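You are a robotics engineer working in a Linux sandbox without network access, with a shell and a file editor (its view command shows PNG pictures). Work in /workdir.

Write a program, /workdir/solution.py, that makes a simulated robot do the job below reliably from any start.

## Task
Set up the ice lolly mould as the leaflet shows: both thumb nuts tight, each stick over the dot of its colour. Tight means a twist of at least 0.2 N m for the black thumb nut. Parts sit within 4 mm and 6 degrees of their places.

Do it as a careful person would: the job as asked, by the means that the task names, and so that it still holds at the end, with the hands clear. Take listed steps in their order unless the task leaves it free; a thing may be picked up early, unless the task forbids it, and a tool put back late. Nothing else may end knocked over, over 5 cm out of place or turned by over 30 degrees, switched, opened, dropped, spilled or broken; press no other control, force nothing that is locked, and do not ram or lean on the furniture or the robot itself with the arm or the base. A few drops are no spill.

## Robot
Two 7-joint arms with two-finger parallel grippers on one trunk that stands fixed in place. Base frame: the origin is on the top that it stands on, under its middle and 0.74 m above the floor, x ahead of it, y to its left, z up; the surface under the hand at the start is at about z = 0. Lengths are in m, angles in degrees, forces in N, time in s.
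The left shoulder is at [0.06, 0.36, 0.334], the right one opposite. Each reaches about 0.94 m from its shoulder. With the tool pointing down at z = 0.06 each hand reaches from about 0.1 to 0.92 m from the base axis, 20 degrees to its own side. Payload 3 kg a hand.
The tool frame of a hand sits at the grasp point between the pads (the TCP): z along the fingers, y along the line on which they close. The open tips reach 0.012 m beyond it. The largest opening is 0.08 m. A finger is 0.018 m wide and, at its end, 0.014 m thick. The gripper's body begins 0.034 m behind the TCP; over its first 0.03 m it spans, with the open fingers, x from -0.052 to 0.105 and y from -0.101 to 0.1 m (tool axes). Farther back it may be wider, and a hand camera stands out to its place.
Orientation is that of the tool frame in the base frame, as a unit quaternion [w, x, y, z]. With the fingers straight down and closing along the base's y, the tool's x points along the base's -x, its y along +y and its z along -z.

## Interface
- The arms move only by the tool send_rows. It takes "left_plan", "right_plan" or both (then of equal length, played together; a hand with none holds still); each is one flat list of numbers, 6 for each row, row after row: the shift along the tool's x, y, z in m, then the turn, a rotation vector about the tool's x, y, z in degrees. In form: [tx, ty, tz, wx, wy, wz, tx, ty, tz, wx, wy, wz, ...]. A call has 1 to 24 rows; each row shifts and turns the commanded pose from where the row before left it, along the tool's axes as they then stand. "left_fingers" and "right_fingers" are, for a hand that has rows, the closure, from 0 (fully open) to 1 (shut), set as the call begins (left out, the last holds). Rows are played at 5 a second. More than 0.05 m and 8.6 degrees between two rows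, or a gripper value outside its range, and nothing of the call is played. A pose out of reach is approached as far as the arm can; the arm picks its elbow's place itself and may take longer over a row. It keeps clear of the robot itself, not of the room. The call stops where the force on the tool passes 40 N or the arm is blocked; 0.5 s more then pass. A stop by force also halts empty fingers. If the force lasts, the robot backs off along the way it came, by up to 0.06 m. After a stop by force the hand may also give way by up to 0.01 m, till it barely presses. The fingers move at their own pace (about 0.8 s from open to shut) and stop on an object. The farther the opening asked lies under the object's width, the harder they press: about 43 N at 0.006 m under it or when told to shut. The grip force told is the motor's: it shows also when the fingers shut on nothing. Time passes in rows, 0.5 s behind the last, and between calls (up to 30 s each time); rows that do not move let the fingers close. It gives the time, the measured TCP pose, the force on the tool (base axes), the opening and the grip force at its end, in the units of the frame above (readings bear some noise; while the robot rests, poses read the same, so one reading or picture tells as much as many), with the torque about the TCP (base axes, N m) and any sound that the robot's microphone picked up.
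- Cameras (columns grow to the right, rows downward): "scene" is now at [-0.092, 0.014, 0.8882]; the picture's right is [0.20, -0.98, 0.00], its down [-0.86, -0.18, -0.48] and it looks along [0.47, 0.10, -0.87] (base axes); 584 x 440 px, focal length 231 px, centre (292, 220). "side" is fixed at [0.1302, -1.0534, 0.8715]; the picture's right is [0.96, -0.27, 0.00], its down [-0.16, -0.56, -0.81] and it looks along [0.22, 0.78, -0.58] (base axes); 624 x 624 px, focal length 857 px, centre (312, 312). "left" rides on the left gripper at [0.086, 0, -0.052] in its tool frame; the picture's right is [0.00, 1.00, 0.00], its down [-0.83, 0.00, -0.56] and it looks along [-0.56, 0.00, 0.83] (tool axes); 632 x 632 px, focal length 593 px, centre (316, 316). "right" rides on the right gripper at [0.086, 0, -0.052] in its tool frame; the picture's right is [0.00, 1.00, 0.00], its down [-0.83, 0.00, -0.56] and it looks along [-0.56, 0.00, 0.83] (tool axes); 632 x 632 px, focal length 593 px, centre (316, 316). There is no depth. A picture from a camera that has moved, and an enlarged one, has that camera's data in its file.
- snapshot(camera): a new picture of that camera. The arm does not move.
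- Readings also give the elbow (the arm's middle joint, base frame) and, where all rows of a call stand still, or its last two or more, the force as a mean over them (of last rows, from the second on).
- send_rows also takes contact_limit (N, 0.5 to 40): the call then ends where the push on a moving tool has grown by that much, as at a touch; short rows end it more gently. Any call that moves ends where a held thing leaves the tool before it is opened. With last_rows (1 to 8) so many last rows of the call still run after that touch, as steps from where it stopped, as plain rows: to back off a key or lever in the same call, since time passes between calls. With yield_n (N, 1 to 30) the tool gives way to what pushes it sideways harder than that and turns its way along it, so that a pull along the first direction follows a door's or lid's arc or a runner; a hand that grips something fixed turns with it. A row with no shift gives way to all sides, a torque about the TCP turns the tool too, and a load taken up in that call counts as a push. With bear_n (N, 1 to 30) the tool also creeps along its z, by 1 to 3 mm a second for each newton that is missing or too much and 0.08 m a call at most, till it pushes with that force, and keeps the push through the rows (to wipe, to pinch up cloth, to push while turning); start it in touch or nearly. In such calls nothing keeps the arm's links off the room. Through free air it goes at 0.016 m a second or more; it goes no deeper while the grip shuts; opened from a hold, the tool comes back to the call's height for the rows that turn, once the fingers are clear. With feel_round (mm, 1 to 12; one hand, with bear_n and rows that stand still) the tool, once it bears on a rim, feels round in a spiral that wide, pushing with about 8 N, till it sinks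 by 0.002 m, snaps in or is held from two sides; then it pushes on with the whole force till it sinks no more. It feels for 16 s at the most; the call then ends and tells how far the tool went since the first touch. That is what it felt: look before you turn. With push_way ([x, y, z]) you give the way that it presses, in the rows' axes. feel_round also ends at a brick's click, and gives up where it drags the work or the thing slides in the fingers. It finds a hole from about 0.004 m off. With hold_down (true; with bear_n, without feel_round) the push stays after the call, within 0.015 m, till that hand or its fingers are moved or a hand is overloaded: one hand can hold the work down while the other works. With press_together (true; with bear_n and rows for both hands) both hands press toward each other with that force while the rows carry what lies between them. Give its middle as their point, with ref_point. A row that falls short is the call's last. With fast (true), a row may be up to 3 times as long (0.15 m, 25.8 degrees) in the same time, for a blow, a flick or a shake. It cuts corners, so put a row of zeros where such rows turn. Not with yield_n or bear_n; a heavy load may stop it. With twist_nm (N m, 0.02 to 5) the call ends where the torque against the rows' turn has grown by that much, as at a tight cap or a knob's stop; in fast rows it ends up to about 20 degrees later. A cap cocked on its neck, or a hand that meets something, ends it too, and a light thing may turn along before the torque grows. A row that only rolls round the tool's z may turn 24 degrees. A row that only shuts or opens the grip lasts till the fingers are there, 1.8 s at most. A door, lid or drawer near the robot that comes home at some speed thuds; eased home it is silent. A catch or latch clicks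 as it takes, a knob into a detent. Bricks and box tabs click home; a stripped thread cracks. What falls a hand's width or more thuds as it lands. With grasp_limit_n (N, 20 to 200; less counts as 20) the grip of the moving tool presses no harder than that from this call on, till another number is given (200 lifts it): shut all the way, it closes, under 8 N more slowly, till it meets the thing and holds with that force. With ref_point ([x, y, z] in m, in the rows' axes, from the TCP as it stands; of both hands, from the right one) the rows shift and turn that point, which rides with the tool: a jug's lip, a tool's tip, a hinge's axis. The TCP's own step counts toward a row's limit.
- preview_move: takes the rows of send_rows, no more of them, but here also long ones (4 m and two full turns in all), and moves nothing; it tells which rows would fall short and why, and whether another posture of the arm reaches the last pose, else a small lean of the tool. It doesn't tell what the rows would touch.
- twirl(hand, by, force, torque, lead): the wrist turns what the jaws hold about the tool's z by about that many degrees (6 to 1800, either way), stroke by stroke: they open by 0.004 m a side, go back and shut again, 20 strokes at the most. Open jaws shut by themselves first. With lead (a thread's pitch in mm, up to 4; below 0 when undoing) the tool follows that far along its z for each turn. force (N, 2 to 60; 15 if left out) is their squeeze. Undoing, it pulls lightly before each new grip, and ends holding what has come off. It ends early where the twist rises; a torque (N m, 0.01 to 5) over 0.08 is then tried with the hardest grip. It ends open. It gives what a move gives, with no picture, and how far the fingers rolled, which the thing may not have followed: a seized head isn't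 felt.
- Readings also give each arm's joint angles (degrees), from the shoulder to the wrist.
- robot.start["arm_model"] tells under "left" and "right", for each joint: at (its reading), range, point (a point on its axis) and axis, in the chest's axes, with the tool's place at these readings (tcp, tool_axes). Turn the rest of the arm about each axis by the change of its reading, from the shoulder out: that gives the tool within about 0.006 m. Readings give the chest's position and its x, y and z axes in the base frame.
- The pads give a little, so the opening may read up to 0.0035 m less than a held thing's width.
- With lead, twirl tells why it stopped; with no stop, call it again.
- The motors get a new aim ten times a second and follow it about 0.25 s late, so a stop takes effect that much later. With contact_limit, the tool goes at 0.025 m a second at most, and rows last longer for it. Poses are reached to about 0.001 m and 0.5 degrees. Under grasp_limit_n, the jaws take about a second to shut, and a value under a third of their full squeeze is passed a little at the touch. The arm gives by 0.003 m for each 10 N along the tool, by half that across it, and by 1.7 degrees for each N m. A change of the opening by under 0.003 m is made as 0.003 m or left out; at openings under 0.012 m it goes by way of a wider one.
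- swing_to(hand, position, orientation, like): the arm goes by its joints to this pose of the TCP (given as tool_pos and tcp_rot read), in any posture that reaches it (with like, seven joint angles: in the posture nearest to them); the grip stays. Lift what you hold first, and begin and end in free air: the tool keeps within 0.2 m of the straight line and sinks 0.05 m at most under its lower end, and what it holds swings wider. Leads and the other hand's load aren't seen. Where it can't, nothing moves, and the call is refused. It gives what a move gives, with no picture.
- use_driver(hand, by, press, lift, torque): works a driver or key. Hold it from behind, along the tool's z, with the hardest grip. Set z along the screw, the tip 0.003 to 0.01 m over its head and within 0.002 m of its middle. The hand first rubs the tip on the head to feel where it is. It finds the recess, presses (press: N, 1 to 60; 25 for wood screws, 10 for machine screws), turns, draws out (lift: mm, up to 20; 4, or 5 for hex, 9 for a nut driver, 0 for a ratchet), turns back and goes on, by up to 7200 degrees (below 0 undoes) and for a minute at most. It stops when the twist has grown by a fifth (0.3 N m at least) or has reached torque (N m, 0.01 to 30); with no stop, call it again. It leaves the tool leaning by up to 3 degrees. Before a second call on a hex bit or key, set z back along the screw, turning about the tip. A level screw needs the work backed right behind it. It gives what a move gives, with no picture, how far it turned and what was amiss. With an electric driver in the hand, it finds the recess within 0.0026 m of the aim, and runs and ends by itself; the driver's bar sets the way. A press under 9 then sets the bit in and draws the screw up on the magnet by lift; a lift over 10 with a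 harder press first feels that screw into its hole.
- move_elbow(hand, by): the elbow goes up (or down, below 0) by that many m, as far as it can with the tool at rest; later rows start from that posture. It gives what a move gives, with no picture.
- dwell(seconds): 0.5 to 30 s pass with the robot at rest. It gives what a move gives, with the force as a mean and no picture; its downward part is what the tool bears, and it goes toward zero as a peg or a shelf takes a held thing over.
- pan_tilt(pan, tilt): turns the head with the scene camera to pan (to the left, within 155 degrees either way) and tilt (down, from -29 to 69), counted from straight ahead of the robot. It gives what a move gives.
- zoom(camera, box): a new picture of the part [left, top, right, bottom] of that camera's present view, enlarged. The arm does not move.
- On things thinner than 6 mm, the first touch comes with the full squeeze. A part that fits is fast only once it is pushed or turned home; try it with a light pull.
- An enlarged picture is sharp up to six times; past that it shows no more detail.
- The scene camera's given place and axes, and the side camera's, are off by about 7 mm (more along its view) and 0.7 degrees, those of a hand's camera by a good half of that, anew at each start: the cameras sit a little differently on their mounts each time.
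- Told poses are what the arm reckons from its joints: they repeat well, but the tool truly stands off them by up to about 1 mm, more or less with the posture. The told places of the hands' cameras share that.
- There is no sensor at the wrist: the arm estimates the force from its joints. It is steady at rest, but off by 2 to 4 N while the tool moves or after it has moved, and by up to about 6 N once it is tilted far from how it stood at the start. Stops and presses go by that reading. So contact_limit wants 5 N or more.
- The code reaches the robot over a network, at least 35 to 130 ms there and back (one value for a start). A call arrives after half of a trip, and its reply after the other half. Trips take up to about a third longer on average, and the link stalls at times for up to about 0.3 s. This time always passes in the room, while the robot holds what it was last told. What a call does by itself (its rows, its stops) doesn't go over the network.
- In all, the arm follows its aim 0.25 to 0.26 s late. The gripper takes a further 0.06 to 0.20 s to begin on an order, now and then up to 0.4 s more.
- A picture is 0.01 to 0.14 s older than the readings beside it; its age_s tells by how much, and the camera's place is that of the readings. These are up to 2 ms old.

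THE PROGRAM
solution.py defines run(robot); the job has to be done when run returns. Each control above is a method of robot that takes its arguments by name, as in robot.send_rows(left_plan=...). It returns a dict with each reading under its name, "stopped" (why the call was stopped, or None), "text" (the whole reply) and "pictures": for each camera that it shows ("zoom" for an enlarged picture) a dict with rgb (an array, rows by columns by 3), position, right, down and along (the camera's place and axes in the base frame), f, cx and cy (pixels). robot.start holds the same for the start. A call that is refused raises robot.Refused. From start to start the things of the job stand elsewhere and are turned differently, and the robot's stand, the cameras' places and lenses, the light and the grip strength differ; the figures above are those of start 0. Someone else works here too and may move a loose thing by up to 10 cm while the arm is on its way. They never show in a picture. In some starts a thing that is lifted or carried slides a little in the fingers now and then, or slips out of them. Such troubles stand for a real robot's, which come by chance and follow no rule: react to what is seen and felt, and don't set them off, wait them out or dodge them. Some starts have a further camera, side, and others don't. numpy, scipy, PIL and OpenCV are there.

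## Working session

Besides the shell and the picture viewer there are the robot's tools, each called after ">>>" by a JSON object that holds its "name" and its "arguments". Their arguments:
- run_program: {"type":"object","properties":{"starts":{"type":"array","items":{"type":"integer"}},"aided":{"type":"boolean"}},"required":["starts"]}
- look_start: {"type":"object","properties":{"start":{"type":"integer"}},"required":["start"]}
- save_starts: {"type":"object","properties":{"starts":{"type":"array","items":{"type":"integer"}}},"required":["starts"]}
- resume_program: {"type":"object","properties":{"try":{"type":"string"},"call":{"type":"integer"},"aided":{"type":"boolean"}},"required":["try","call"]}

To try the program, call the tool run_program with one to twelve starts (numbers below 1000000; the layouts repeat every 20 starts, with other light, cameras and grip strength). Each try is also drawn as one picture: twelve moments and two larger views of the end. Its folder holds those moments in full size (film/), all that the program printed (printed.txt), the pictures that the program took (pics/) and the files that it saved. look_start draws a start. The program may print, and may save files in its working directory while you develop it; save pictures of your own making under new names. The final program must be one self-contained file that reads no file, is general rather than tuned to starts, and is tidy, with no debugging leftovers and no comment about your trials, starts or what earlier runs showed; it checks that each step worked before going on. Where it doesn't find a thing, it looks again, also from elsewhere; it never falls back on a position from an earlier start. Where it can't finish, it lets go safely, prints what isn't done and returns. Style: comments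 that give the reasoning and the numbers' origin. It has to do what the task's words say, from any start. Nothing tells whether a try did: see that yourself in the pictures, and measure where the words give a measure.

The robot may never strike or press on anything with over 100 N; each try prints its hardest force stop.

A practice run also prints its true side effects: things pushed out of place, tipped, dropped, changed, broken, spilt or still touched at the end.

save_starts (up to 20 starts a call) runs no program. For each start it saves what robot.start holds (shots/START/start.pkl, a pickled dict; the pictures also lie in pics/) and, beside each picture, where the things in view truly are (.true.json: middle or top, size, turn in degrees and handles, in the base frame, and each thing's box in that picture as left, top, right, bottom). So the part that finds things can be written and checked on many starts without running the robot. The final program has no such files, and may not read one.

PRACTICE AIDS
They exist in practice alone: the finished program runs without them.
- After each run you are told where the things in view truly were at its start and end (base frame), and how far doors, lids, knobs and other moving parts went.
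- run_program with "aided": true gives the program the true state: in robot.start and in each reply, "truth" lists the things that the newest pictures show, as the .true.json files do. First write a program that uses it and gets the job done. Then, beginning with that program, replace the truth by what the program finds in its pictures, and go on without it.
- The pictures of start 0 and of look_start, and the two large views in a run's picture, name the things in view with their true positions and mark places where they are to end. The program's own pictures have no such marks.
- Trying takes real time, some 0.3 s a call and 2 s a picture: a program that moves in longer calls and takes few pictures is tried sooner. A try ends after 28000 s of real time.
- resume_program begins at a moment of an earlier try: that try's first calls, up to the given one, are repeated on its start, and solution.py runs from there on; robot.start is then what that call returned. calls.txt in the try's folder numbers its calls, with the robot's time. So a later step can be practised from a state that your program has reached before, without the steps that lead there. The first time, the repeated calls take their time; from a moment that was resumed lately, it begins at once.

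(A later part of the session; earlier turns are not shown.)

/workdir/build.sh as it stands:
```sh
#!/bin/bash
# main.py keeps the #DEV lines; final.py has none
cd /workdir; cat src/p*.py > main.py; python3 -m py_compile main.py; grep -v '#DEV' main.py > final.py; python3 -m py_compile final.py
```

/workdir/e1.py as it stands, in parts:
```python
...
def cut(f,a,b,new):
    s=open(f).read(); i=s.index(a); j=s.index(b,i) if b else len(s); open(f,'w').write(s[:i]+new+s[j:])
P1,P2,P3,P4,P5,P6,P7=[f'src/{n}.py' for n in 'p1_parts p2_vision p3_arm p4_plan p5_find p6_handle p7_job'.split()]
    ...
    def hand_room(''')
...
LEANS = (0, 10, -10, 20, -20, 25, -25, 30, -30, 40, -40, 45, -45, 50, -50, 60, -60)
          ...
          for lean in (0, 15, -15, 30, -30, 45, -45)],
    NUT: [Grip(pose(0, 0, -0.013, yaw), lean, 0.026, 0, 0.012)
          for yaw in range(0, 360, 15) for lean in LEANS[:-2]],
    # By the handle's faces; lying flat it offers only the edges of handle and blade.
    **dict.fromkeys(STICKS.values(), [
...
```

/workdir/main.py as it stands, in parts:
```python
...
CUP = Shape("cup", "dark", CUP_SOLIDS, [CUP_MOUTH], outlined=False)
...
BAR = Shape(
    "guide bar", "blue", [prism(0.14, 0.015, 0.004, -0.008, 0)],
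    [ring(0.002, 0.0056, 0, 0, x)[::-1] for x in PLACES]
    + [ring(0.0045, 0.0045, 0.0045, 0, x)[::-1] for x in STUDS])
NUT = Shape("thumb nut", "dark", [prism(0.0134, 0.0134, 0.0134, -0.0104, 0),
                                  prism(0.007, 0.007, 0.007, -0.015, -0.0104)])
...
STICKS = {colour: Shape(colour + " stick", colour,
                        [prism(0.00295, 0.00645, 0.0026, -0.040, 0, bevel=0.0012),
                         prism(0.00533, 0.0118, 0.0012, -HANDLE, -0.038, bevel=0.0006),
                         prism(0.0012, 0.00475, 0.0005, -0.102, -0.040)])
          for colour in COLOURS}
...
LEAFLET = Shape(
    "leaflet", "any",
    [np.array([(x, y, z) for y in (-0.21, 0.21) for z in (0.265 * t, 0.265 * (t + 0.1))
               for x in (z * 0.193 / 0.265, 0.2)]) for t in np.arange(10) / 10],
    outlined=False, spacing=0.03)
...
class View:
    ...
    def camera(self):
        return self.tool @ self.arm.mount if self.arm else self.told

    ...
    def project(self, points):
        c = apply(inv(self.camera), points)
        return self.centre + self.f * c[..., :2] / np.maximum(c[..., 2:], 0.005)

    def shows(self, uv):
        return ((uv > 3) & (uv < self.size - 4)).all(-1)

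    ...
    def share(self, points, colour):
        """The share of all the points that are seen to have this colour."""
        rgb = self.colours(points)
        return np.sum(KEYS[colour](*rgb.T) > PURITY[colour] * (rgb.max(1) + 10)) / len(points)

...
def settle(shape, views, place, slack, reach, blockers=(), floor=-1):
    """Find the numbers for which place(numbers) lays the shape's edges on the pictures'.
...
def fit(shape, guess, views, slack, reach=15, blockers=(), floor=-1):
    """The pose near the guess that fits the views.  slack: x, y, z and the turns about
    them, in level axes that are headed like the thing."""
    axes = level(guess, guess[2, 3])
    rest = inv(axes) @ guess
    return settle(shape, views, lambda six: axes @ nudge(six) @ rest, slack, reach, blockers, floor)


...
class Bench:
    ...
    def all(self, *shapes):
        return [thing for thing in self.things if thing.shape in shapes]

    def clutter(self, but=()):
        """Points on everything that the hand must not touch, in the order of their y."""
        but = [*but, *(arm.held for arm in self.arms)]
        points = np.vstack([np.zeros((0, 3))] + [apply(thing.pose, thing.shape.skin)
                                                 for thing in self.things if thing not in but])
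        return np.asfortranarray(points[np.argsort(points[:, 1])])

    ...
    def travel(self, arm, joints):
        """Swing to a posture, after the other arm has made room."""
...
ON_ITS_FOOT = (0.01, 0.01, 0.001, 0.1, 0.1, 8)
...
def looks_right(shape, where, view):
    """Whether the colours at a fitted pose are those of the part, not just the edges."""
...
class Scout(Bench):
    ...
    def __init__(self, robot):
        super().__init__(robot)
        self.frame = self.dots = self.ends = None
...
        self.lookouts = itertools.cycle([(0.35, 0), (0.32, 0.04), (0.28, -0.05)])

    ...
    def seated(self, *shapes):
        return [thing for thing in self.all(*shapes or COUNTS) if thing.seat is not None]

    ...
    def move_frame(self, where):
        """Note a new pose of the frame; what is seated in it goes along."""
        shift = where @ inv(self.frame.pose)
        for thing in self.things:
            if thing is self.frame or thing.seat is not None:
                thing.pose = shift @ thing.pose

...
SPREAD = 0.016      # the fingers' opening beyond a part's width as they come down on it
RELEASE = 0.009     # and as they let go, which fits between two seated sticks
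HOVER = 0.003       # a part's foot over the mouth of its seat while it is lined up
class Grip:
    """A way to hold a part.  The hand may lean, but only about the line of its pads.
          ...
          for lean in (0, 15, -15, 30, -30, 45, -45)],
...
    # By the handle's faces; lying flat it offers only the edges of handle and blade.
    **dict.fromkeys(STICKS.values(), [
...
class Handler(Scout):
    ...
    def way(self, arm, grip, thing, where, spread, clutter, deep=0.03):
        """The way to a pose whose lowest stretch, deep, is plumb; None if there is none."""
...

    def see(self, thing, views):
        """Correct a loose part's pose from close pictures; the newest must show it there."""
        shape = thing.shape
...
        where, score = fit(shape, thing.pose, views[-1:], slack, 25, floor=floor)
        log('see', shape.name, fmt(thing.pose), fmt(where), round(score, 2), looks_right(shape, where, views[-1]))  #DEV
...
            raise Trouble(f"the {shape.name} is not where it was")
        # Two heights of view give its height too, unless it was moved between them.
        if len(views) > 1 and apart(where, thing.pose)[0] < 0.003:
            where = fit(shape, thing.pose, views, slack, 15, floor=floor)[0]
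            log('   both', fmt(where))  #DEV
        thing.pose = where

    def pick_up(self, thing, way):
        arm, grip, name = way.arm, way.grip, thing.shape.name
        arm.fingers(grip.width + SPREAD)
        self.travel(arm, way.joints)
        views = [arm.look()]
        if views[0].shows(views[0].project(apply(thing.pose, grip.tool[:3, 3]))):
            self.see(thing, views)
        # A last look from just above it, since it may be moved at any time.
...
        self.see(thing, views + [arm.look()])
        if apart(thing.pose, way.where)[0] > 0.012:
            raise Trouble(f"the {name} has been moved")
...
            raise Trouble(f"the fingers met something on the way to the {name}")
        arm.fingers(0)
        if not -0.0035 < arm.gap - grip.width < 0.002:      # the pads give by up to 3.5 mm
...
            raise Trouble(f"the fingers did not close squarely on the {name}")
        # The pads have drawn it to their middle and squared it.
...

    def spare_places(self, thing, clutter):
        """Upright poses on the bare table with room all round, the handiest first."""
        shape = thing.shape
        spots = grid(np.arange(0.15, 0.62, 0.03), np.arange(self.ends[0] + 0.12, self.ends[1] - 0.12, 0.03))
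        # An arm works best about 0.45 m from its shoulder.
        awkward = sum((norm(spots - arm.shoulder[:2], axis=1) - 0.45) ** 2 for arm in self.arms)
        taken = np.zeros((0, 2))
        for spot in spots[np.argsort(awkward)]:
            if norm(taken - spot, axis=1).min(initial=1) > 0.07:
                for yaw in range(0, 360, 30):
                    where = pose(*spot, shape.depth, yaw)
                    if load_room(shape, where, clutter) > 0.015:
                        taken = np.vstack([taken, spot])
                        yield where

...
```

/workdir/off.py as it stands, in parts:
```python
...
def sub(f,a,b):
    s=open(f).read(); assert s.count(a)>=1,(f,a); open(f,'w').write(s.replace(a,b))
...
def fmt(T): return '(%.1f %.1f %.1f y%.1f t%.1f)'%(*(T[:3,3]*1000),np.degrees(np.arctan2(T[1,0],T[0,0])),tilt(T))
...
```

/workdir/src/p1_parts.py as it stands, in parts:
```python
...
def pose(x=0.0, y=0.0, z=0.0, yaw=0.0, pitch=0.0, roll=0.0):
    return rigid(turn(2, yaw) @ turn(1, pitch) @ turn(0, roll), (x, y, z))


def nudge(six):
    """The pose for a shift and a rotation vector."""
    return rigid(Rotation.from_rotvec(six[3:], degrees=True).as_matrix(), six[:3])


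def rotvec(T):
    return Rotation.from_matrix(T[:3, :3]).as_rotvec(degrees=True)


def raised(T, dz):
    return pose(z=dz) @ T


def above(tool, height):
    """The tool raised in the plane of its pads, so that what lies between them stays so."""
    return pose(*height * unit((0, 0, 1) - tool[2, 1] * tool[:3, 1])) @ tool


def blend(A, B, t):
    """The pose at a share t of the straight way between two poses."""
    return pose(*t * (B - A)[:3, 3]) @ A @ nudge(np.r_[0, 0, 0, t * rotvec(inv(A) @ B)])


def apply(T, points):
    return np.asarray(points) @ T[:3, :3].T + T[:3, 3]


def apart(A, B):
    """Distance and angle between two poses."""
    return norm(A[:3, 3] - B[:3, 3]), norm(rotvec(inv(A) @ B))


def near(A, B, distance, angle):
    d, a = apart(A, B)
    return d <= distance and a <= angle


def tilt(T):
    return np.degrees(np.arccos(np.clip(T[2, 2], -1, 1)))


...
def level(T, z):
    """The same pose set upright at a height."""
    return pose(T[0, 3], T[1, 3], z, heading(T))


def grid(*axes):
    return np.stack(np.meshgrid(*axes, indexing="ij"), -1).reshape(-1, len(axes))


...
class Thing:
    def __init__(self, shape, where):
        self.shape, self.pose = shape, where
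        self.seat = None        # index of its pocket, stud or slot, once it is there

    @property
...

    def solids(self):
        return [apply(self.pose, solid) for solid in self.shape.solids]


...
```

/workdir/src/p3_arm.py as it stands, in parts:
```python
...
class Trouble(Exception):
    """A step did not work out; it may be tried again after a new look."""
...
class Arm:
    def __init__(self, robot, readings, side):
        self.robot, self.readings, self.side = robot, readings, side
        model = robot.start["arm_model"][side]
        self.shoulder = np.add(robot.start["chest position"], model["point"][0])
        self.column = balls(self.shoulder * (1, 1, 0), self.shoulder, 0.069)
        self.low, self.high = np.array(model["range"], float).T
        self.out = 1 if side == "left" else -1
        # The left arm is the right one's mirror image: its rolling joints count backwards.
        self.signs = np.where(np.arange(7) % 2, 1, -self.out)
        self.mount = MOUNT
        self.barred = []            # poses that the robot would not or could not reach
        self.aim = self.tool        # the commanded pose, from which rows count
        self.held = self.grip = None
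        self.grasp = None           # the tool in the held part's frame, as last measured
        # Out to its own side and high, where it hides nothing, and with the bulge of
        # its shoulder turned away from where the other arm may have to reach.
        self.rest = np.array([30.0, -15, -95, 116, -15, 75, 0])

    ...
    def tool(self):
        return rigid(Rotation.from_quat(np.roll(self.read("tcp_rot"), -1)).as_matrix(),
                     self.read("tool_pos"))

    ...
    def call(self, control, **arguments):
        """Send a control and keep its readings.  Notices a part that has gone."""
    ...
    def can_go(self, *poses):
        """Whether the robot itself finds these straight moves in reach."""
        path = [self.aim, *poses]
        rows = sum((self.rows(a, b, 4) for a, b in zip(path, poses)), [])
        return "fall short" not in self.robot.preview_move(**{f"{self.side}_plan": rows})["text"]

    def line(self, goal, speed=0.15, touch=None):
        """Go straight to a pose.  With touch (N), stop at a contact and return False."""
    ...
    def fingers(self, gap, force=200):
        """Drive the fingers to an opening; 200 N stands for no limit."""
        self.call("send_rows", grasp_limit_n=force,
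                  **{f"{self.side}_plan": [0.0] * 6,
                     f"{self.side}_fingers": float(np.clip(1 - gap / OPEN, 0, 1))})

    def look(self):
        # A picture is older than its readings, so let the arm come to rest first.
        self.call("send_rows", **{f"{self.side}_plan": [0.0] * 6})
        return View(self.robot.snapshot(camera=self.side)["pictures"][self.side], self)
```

View /workdir/v/a.png

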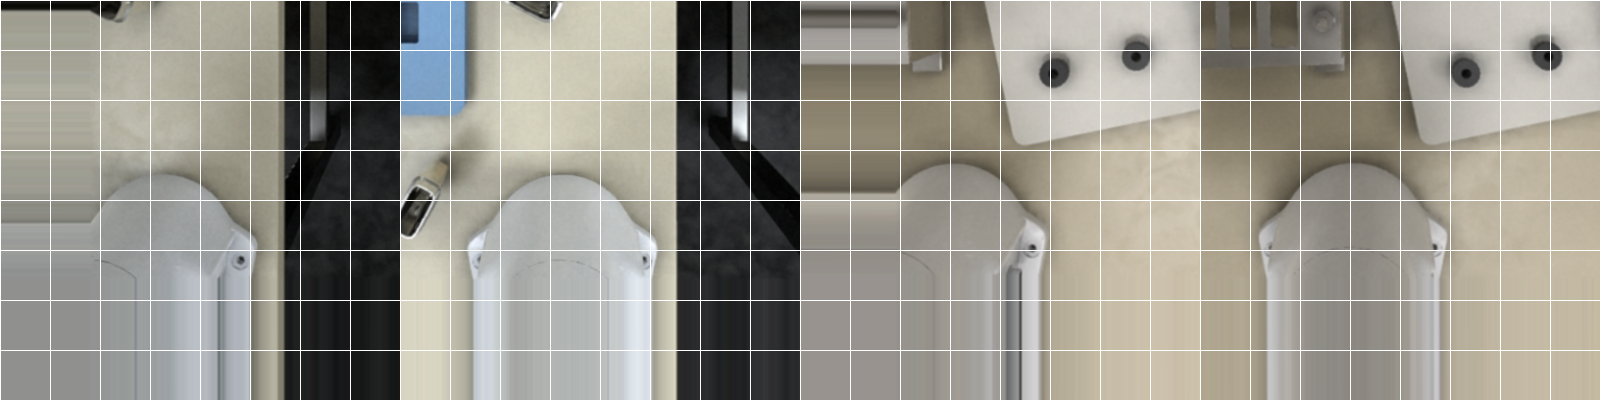

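```bash
cd /workdir && export OMP_NUM_THREADS=1
cat > e2.py <<'E'
from e1 import *
sub(P3,'self.shoulder, 0.075)','self.shoulder, 0.069)')
sub(P6,'''    NUT: [Grip(pose(0, 0, -0.013, yaw), lean, 0.026, 0, 0.012)
          for yaw in range(0, 360, 15) for lean in LEANS[:-2]],
''','''    # Between an arm's foot and the sticks, only a narrow sector may be free.
    NUT: [Grip(pose(0, 0, -0.013 if abs(lean) < 45 else -0.011, yaw), lean, 0.026, yaw % 15 / 3, 0.012)
          for yaw in range(0, 360, 5) for lean in LEANS[:-2] if abs(lean) > 20 or yaw % 15 == 0],
''')
cut(P6,'    def see(self','    def spare_places(','''    def see(self, thing, views):
        """Correct a loose part's pose from close pictures; the newest must show it there."""
        shape = thing.shape
        in_tray = shape in STICKS.values() and tilt(thing.pose) < 10
        slack = (0.004, 0.004, 0.001, 2, 3, 4) if in_tray else ON_ITS_FOOT
        floor = self.floor(thing.pose[:3, 3]) - 0.002 if tilt(thing.pose) < 10 else -1
        where, score = fit(shape, thing.pose, views[-1:], slack, 25, floor=floor)
        log('see', shape.name, fmt(thing.pose), fmt(where), round(score, 2), looks_right(shape, where, views[-1]))  #DEV
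        if score < (0.5 if looks_right(shape, where, views[-1]) else 0.8):
            self.doubted.append(thing.centre)
            raise Trouble(f"the {shape.name} is not where it was")
        # Two heights of view give its height too, unless it was moved between them.
        if len(views) > 1 and apart(where, thing.pose)[0] < 0.003:
            where = fit(shape, thing.pose, views, slack, 15, floor=floor)[0]
            log('   both', fmt(where))  #DEV
        thing.pose = where

    def pick_up(self, thing, way):
        arm, grip, name = way.arm, way.grip, thing.shape.name
        arm.fingers(grip.width + SPREAD)
        self.travel(arm, way.joints)
        views = [arm.look()]
        if views[0].shows(views[0].project(apply(thing.pose, grip.tool[:3, 3]))):
            self.see(thing, views)
        # A last look from just above it, since it may be moved at any time.
        arm.line(above(thing.pose @ grip.tool, 0.035), 0.12)
        self.see(thing, views + [arm.look()])
        if apart(thing.pose, way.where)[0] > 0.012:
            raise Trouble(f"the {name} has been moved")
        goal = thing.pose @ grip.tool
        # Beside a part that lies flat, the fingers may well touch the table.
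        if not arm.line(goal, 0.02, touch=8) and apart(arm.tool, goal)[0] > 0.0025:
            arm.barred.append(goal)
            raise Trouble(f"the fingers met something on the way to the {name}")
        arm.fingers(0)
        if not -0.0035 < arm.gap - grip.width < 0.002:      # the pads give by up to 3.5 mm
            arm.fingers(min(arm.gap, grip.width) + SPREAD + abs(arm.gap - grip.width))
            arm.barred.append(goal)
            raise Trouble(f"the fingers did not close squarely on the {name}")
        # The pads have drawn it to their middle and squared it.
        held = inv(arm.tool) @ goal
        arm.grasp = grip.tool @ inv(pose(held[0, 3], 0, held[2, 3], pitch=rotvec(held)[1]))
        arm.held, arm.grip = thing, grip
        arm.line(above(arm.aim, 0.03), 0.05)
        arm.line(way.top)

    def see_held(self, view):
        """Measure how the part sits in the fingers, which fix all but a slide between them."""
        arm = view.arm
        shape, grasp = arm.held.shape, arm.grasp
        if shape in STICKS.values():        # it may have swivelled: find where its colour ends
            def ending(swivel):
                where = view.tool @ pose(pitch=swivel) @ inv(grasp)
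                edge = np.copysign(0.00475, apply(inv(where), view.camera[:3, 3])[1]) * (arm.grip.width < 0.008)
                before, beyond = (view.share(apply(where, grid([0], [edge], way * np.arange(1, 9) - shape.depth)),
                                             shape.key) for way in (0.0015, -0.0015))
                return before - beyond - abs(swivel) / 100

            grasp = grasp @ pose(pitch=-max(np.arange(-20, 20, 0.5), key=ending))
        where, score = settle(shape, [view], lambda six: view.tool @ nudge(six) @ inv(grasp),
                              (0.002, 0.0007, 0.001, 1, 3, 1), 25)
        log('held', shape.name, (1000 * (inv(view.tool) @ where @ arm.grasp)[:3, 3]).round(1), rotvec(inv(view.tool) @ where @ arm.grasp).round(1), round(score, 2))  #DEV
        # A cup or a nut shows too little of itself to better the grip as it was taken.
        slid = not near(where @ grasp, view.tool, 0.003, 4)
        if score > 0.5 and (slid or shape not in (CUP, NUT)):
            arm.held.pose, arm.grasp = where, inv(where) @ view.tool
            view.load = arm.held.solids()

    def see_base(self, base, views):
        """The pose of the frame or its bar, as the arm that took the views finds it."""
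        # The bar hides much of the frame, but has only 1 mm of play on it.
        by_bar = base is self.frame and [self.see_base(bar, views) for bar in self.seated(BAR)]
        blockers = self.blockers(but=[self.frame, base, *self.all(CUP, LEAFLET)])
        if base is self.frame:
            blockers += [solid for cup in self.seated(CUP) for solid in cup.solids()[:2]]
        where, score = fit(base.shape, base.pose, views, (0.003, 0.003, 0.0007, 0.15, 0.15, 1),
                           5 if by_bar else 25, blockers)
        log('base', base.shape.name, fmt(base.pose), fmt(where), round(score, 2))  #DEV
        if by_bar and (score < 0.4 or not near(where, base.pose, 0.002, 1)):
            return base.pose
        if score < 0.45:
            raise Trouble(f"the {base.shape.name} is not where it was")
        self.move_frame(level(where, 0))        # the frame stands loose, and creeps
        return where

    def line_up(self, arm, seat, local):
        """Bring the held part to stand just over its seat, by eye; returns the seat's pose."""
        thing = arm.held
        if thing.shape is BAR:      # from straight above, the bar hides the frame
            for aside in (arm.aim @ pose(y=0.06), arm.aim @ pose(y=-0.06)):
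                if self.hand_room(aside, arm.gap, self.clutter()) > 0.015 and arm.can_go(aside):
                    arm.line(aside)
                    break
        corners = thing.shape.corners
        foot = corners[corners[:, 2] < 0.001 - thing.shape.depth]
        views = []
        for attempt in range(7):
            views = views[:1] + [arm.look()]
            # Close over the bar, a stick's tip takes on the bar's blue and seems shorter.
            if not attempt or thing.shape not in STICKS.values():
                self.see_held(views[-1])
            goal = self.see_base(seat.base, views) @ local
            wanted = raised(goal, seat.deep + HOVER)
            miss = apply(wanted, foot) - apply(thing.pose, foot)
            log('miss', (np.abs(miss).max(0) * 1000).round(2))  #DEV
            # The arm settles within about 0.5 mm by chance, so ask for less with each try.
            if (norm(miss[:, :2], axis=1).max() < seat.play * (0.5 + 0.1 * attempt)
                    and np.abs(miss[:, 2]).max() < HOVER / 2):
                break
            # After a short step, friction holds the joints about as far off their aim as before.
            lag = inv(views[-1].tool) @ arm.aim if np.abs(miss).max() < 0.005 else np.eye(4)
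            arm.line(wanted @ arm.grasp @ blend(np.eye(4), lag, 0.7), 0.08)
        return goal

    def height(self, arm, goal):
        """How far the held part still is over a pose."""
        return (arm.tool - goal @ arm.grasp)[2, 3]

    def lower(self, arm, goal, height, speed):
        """Go plumb down to this height over the goal, or to a touch before that."""
        return arm.line(raised(arm.aim, height - self.height(arm, goal)), speed, touch=6)

    def insert(self, seat, way):
        """Line the held part up and lower it into its seat; returns the seat's pose."""
        arm, shape = way.arm, way.arm.held.shape
        local = inv(seat.base.pose) @ raised(way.where, -way.short)
        # If it met the rim though it looked right, the eye errs: try to either side.
        for dither in (0, 1, -1):
            goal = self.line_up(arm, seat, local @ pose(y=dither * seat.play))
            # Slowly at the mouth: a stop comes 0.25 s late, which is 2 mm or 7 N at this pace.
            entered = self.lower(arm, goal, max(0, seat.deep - 0.008), 0.008)
            log('entry', entered, round(1000 * (seat.deep - self.height(arm, goal)), 1))  #DEV
            # On the stud's top, the arm's give alone lets the hand sink by up to 2 mm.
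            if shape is NUT and not entered and self.height(arm, goal) > seat.deep - 0.003:
                arm.call("send_rows", bear_n=8, feel_round=3, push_way=(-arm.tool[2, :3]).tolist(),
                         **{f"{arm.side}_plan": [0.0] * 12})
                arm.aim = arm.tool
                log('felt', round(1000 * (seat.deep - self.height(arm, goal)), 1))  #DEV
            if entered or self.height(arm, goal) < seat.deep - 0.003:
                # The last millimetre it sinks by itself, and centres as it does.
                if shape is not NUT:
                    self.lower(arm, goal, way.short + 0.001, 0.025)
                log('lowered', fmt(inv(goal) @ arm.tool @ inv(arm.grasp)))  #DEV
                return goal
            arm.line(raised(arm.aim, 0.015), 0.05)
            arm.line(way.top)
        arm.barred.append(way.low)
        raise Trouble(f"the {shape.name} does not go in")

    def let_go(self, way):
        """Open the fingers a little and go back up."""
        arm = way.arm
        arm.held.pose, arm.held = way.where, None
        arm.fingers(arm.grip.width + RELEASE)
        arm.line(raised(arm.aim, 0.03), 0.05)
        arm.line(way.top)

''')
sub(P1,'''    def solids(self):''','''    @property
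    def centre(self):
        return apply(self.pose, self.shape.middle)

    def solids(self):''')
sub(P5,'''        self.lookouts =''','''        self.doubted = []       # places at which a close look did not find the part
        self.lookouts =''')
E
python3 e2.py && ./build.sh; grep -h -B7 -A3 'NOT CONF' runs/017_start{9,6}/log.txt | grep -v snapshot | cut -c1-170 | head -50; grep -h -A1 -E '^(entry|felt)' runs/01[67]*/log.txt | grep -E '^(entry False|felt|entry True [0-5])' | paste -s; grep -h twirl runs/017_start{1,6}/log.txt | cut -c1-520 | tail -7
```

```text
lowered (-0.6 0.2 -0.3 y0.2 t0.3)
  #275 391.1 (520) send_rows l {'grasp_limit_n': 200, 'fingers': 0.562} p[0.1464, -0.1293, 0.1275] F[-0.5, -0.4, -1.2] g0.0352/0.1 q[71, 11, 9, 142, 33, 23, -85]
  #276 392.2 (521) send_rows l  p[0.147, -0.1294, 0.1575] F[-0.2, -0.6, 0.6] g0.0352/0.0 q[71, 7, 8, 142, 30, 27, -82]
  #277 393.0 (521) send_rows l  p[0.147, -0.1249, 0.1657] F[-0.5, 0.0, -0.5] g0.0352/0.0 q[73, 5, 6, 142, 16, 28, -69]
  #278 393.8 (522) send_rows l  p[0.1469, -0.125, 0.1656] F[-0.4, 0.1, -0.5] g0.0352/0.0 q[73, 5, 6, 142, 17, 28, -69]
confirm thumb nut (-2.9 -2.8 -2.3 y0.4 t0.3) 4.8 0.31
NOT CONFIRMED
TIGHTEN left 4.1 [ 84.   4.  -4. 138.   1.  38.  19.]
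  #280 396.1 (527) send_rows l {'grasp_limit_n': 200, 'fingers': 0.475} p[0.1469, -0.125, 0.1656] F[-0.6, 0.0, -0.4] g0.0422/0.0 q[73, 5, 6, 142, 17, 28, -69]
  #281 398.9 (528) swing_to l  p[0.1489, -0.1264, 0.1882] F[0.4, -0.7, -1.0] g0.0422/0.1 q[76, 4, 3, 138, 1, 38, 19]
--
lowered (-6.8 0.1 -0.3 y0.3 t0.3)
  #324 661.6 (890) send_rows r {'grasp_limit_n': 200, 'fingers': 0.562} p[0.3446, 0.3522, 0.1208] F[0.6, -0.1, 1.5] g0.035/0.1 q[44, 63, 42, 63, -40, 67, 25]
  #325 662.9 (891) send_rows r  p[0.3443, 0.3526, 0.1505] F[-0.4, -0.3, 0.0] g0.035/0.1 q[44, 61, 43, 63, -39, 70, 24]
  #326 663.7 (891) send_rows r  p[0.3505, 0.3557, 0.1655] F[2.1, -0.1, -0.3] g0.035/0.0 q[44, 61, 43, 60, -39, 72, 23]
  #327 664.5 (892) send_rows r  p[0.3504, 0.3556, 0.1652] F[2.2, 0.0, -0.2] g0.035/0.0 q[44, 61, 42, 60, -39, 72, 23]
confirm thumb nut (-7.7 -0.2 0.7 y1.3 t0.1) 8.0 0.55
NOT CONFIRMED
TIGHTEN left 12.7 [ 53. -56. -66. 170. -60.  61.  72.]
  #329 668.7 (904) send_rows l {'grasp_limit_n': 200, 'fingers': 0.475} p[0.2848, 0.7493, 0.4318] F[-0.1, 0.9, 1.2] g0.0418/0.0 q[-59, -20, -1, 125, 0, 75, 0]
  #330 672.2 (907) swing_to r  p[0.5074, -0.3096, 0.5188] F[0.7, 0.1, 1.0] g0.035/0.0 q[-5, -19, 19, 112, -20, 89, 12]
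entry False 4.5	felt True 5.1	entry False 4.8	felt True 4.8	entry False -0.7	entry False -0.2	entry False -0.4	entry False 4.4	felt True 4.3	entry False 4.5	felt True 4.8	entry True 4.9	entry False 0.3	felt True 3.7	entry False 4.2	felt True 4.2	entry False 4.0	felt True 4.3	entry True 4.3	entry False -0.4	entry False 0.7	entry False 0.9
  #339 710.7 (982) twirl l {'by': 1800, 'torque': 0.32, 'lead': 1.25} p[0.2846, -0.3341, 0.121] F[2.0, -1.5, -0.4] g0.0258/19.6 q[33, 66, 60, 77, -58, 69, -196] !! fingers rolled: 256.0 strokes: 6 stopped: the arm has no room for the strokes
    robot.tag=getattr(what,'name','twirl').split()[-1]; step(what)
  #295 515.8 (682) twirl l {'by': 1800, 'torque': 0.32, 'lead': 1.25} p[0.3493, 0.1034, 0.1184] F[0.3, 0.6, 2.5] g0.041/0.0 q[29, -1, 13, 159, 1, 21, -185] !! fingers rolled: 1080.0 strokes: 7
  #296 576.5 (762) twirl l {'by': 1800, 'torque': 0.32, 'lead': 1.25} p[0.3485, 0.1037, 0.1158] F[-0.8, 1.0, 3.0] g0.0405/0.2 q[24, 0, 17, 159, 3, 20, -187] !! fingers rolled: 900.0 strokes: 6
  #297 610.2 (809) twirl l {'by': 1800, 'torque': 0.32, 'lead': 1.25} p[0.3489, 0.1034, 0.115] F[-0.1, 0.7, 2.0] g0.0387/0.0 q[23, 0, 19, 159, 1, 20, -26] !! fingers rolled: 184.0 strokes: 4 stopped: the twist at the wrist rose to the torque asked for
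  #337 685.3 (921) twirl l {'by': 1800, 'torque': 0.32, 'lead': 1.25} p[0.346, 0.3545, 0.1224] F[0.1, 0.5, 1.3] g0.0257/17.9 q[50, -29, -66, 172, -55, 33, 68] !! fingers rolled: 0.0 strokes: 0 stopped: the wrist has no room to roll
    robot.tag=getattr(what,'name','twirl').split()[-1]; step(what)
```

```bash
cd /workdir && for r in 017_start9 017_start4; do sed -n '/^PLAN guide/,/^confirm guide/p' runs/$r/log.txt | grep -v snapshot | tail -14 | sed 's/send_rows//; s/, / /g; s/ q\[.*\]//; s/: the force.*//' | cut -c1-150; done; grep -h 'confirm guide' runs/01*/log.txt
```

```text
  #231 341.4 (452)  r  p[0.3291 -0.1254 0.1285] F[-0.6 1.2 0.1] g0.0296/38.3
  #232 342.2 (453)  r  p[0.3291 -0.1254 0.1286] F[-0.7 1.2 0.0] g0.0296/37.8
held guide bar [ 0. -0.  0.] [-0.  0.  0.] 0.69
base frame (268.3 -126.5 0.0 y1.2 t0.0) (268.3 -126.0 -0.2 y0.9 t0.2) 1.0
miss [0.35 0.92 0.69]
  #234 344.6 (457)  r {'contact_limit': 6} p[0.3292 -0.1252 0.1174] F[0.2 1.4 0.6] g0.0296/37.9
entry True 7.7
  #235 345.7 (460)  r {'contact_limit': 6} p[0.3293 -0.1252 0.1133] F[0.4 0.6 3.4] g0.0296/38.2 !! stopped in row 3 (right hand)
lowered (-0.5 0.4 8.1 y0.2 t0.1)
  #236 346.7 (461)  r {'grasp_limit_n': 200 'fingers': 0.512} p[0.3293 -0.1252 0.1132] F[0.4 0.8 1.7] g0.0396/0.1
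  #237 347.9 (462)  r  p[0.329 -0.1252 0.1435] F[1.3 0.8 1.2] g0.0396/0.0
  #238 348.6 (462)  r  p[0.3281 -0.1255 0.1645] F[-0.2 -0.1 0.2] g0.0396/0.1
  #239 349.4 (463)  r  p[0.3281 -0.1252 0.1644] F[-0.2 -0.2 0.2] g0.0396/0.1
confirm guide bar (-0.9 0.3 8.6 y0.2 t0.0) 8.8 0.95
  #245 376.9 (490)  r  p[0.3134 -0.1452 0.1277] F[0.5 0.5 -0.2] g0.0298/36.2
  #246 377.8 (491)  r  p[0.3134 -0.1451 0.1277] F[0.6 0.3 -0.2] g0.0298/36.2
held guide bar [-0.  0. -0.] [-0. -0.  0.] 0.8
base frame (253.8 -137.2 0.0 y172.8 t0.0) (254.4 -137.6 0.2 y172.7 t0.1) 0.96
miss [0.38 0.37 0.92]
  #248 380.2 (495)  r {'contact_limit': 6} p[0.3136 -0.1451 0.1164] F[0.4 -0.5 -1.7] g0.0298/36.3
entry True 7.9
  #249 381.4 (497)  r {'contact_limit': 6} p[0.3137 -0.1452 0.1059] F[-0.6 -0.2 0.4] g0.0298/36.2
lowered (0.1 -0.1 1.3 y0.1 t0.3)
  #250 382.4 (499)  r {'grasp_limit_n': 200 'fingers': 0.512} p[0.3137 -0.1453 0.1057] F[-0.2 -0.5 0.1] g0.0397/0.1
  #251 383.7 (499)  r  p[0.3135 -0.1458 0.1352] F[-0.7 -1.6 0.1] g0.0397/0.0
  #252 384.5 (500)  r  p[0.3135 -0.1451 0.1643] F[-0.6 -1.0 -0.8] g0.0397/0.1
  #253 385.3 (501)  r  p[0.3135 -0.145 0.1645] F[-0.7 -1.2 -0.1] g0.0397/0.0
confirm guide bar (0.3 -0.2 0.3 y-0.0 t0.2) 0.9 0.96
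confirm guide bar (0.2 0.1 0.6 y0.0 t0.1) 0.8 0.83
confirm guide bar (0.5 -0.1 0.3 y-0.2 t0.4) 1.1 0.83
confirm guide bar (0.3 -0.2 0.3 y-0.0 t0.2) 0.9 0.96
confirm guide bar (-0.8 0.2 0.6 y0.1 t0.2) 1.4 0.96
confirm guide bar (-0.9 0.3 8.6 y0.2 t0.0) 8.8 0.95
```

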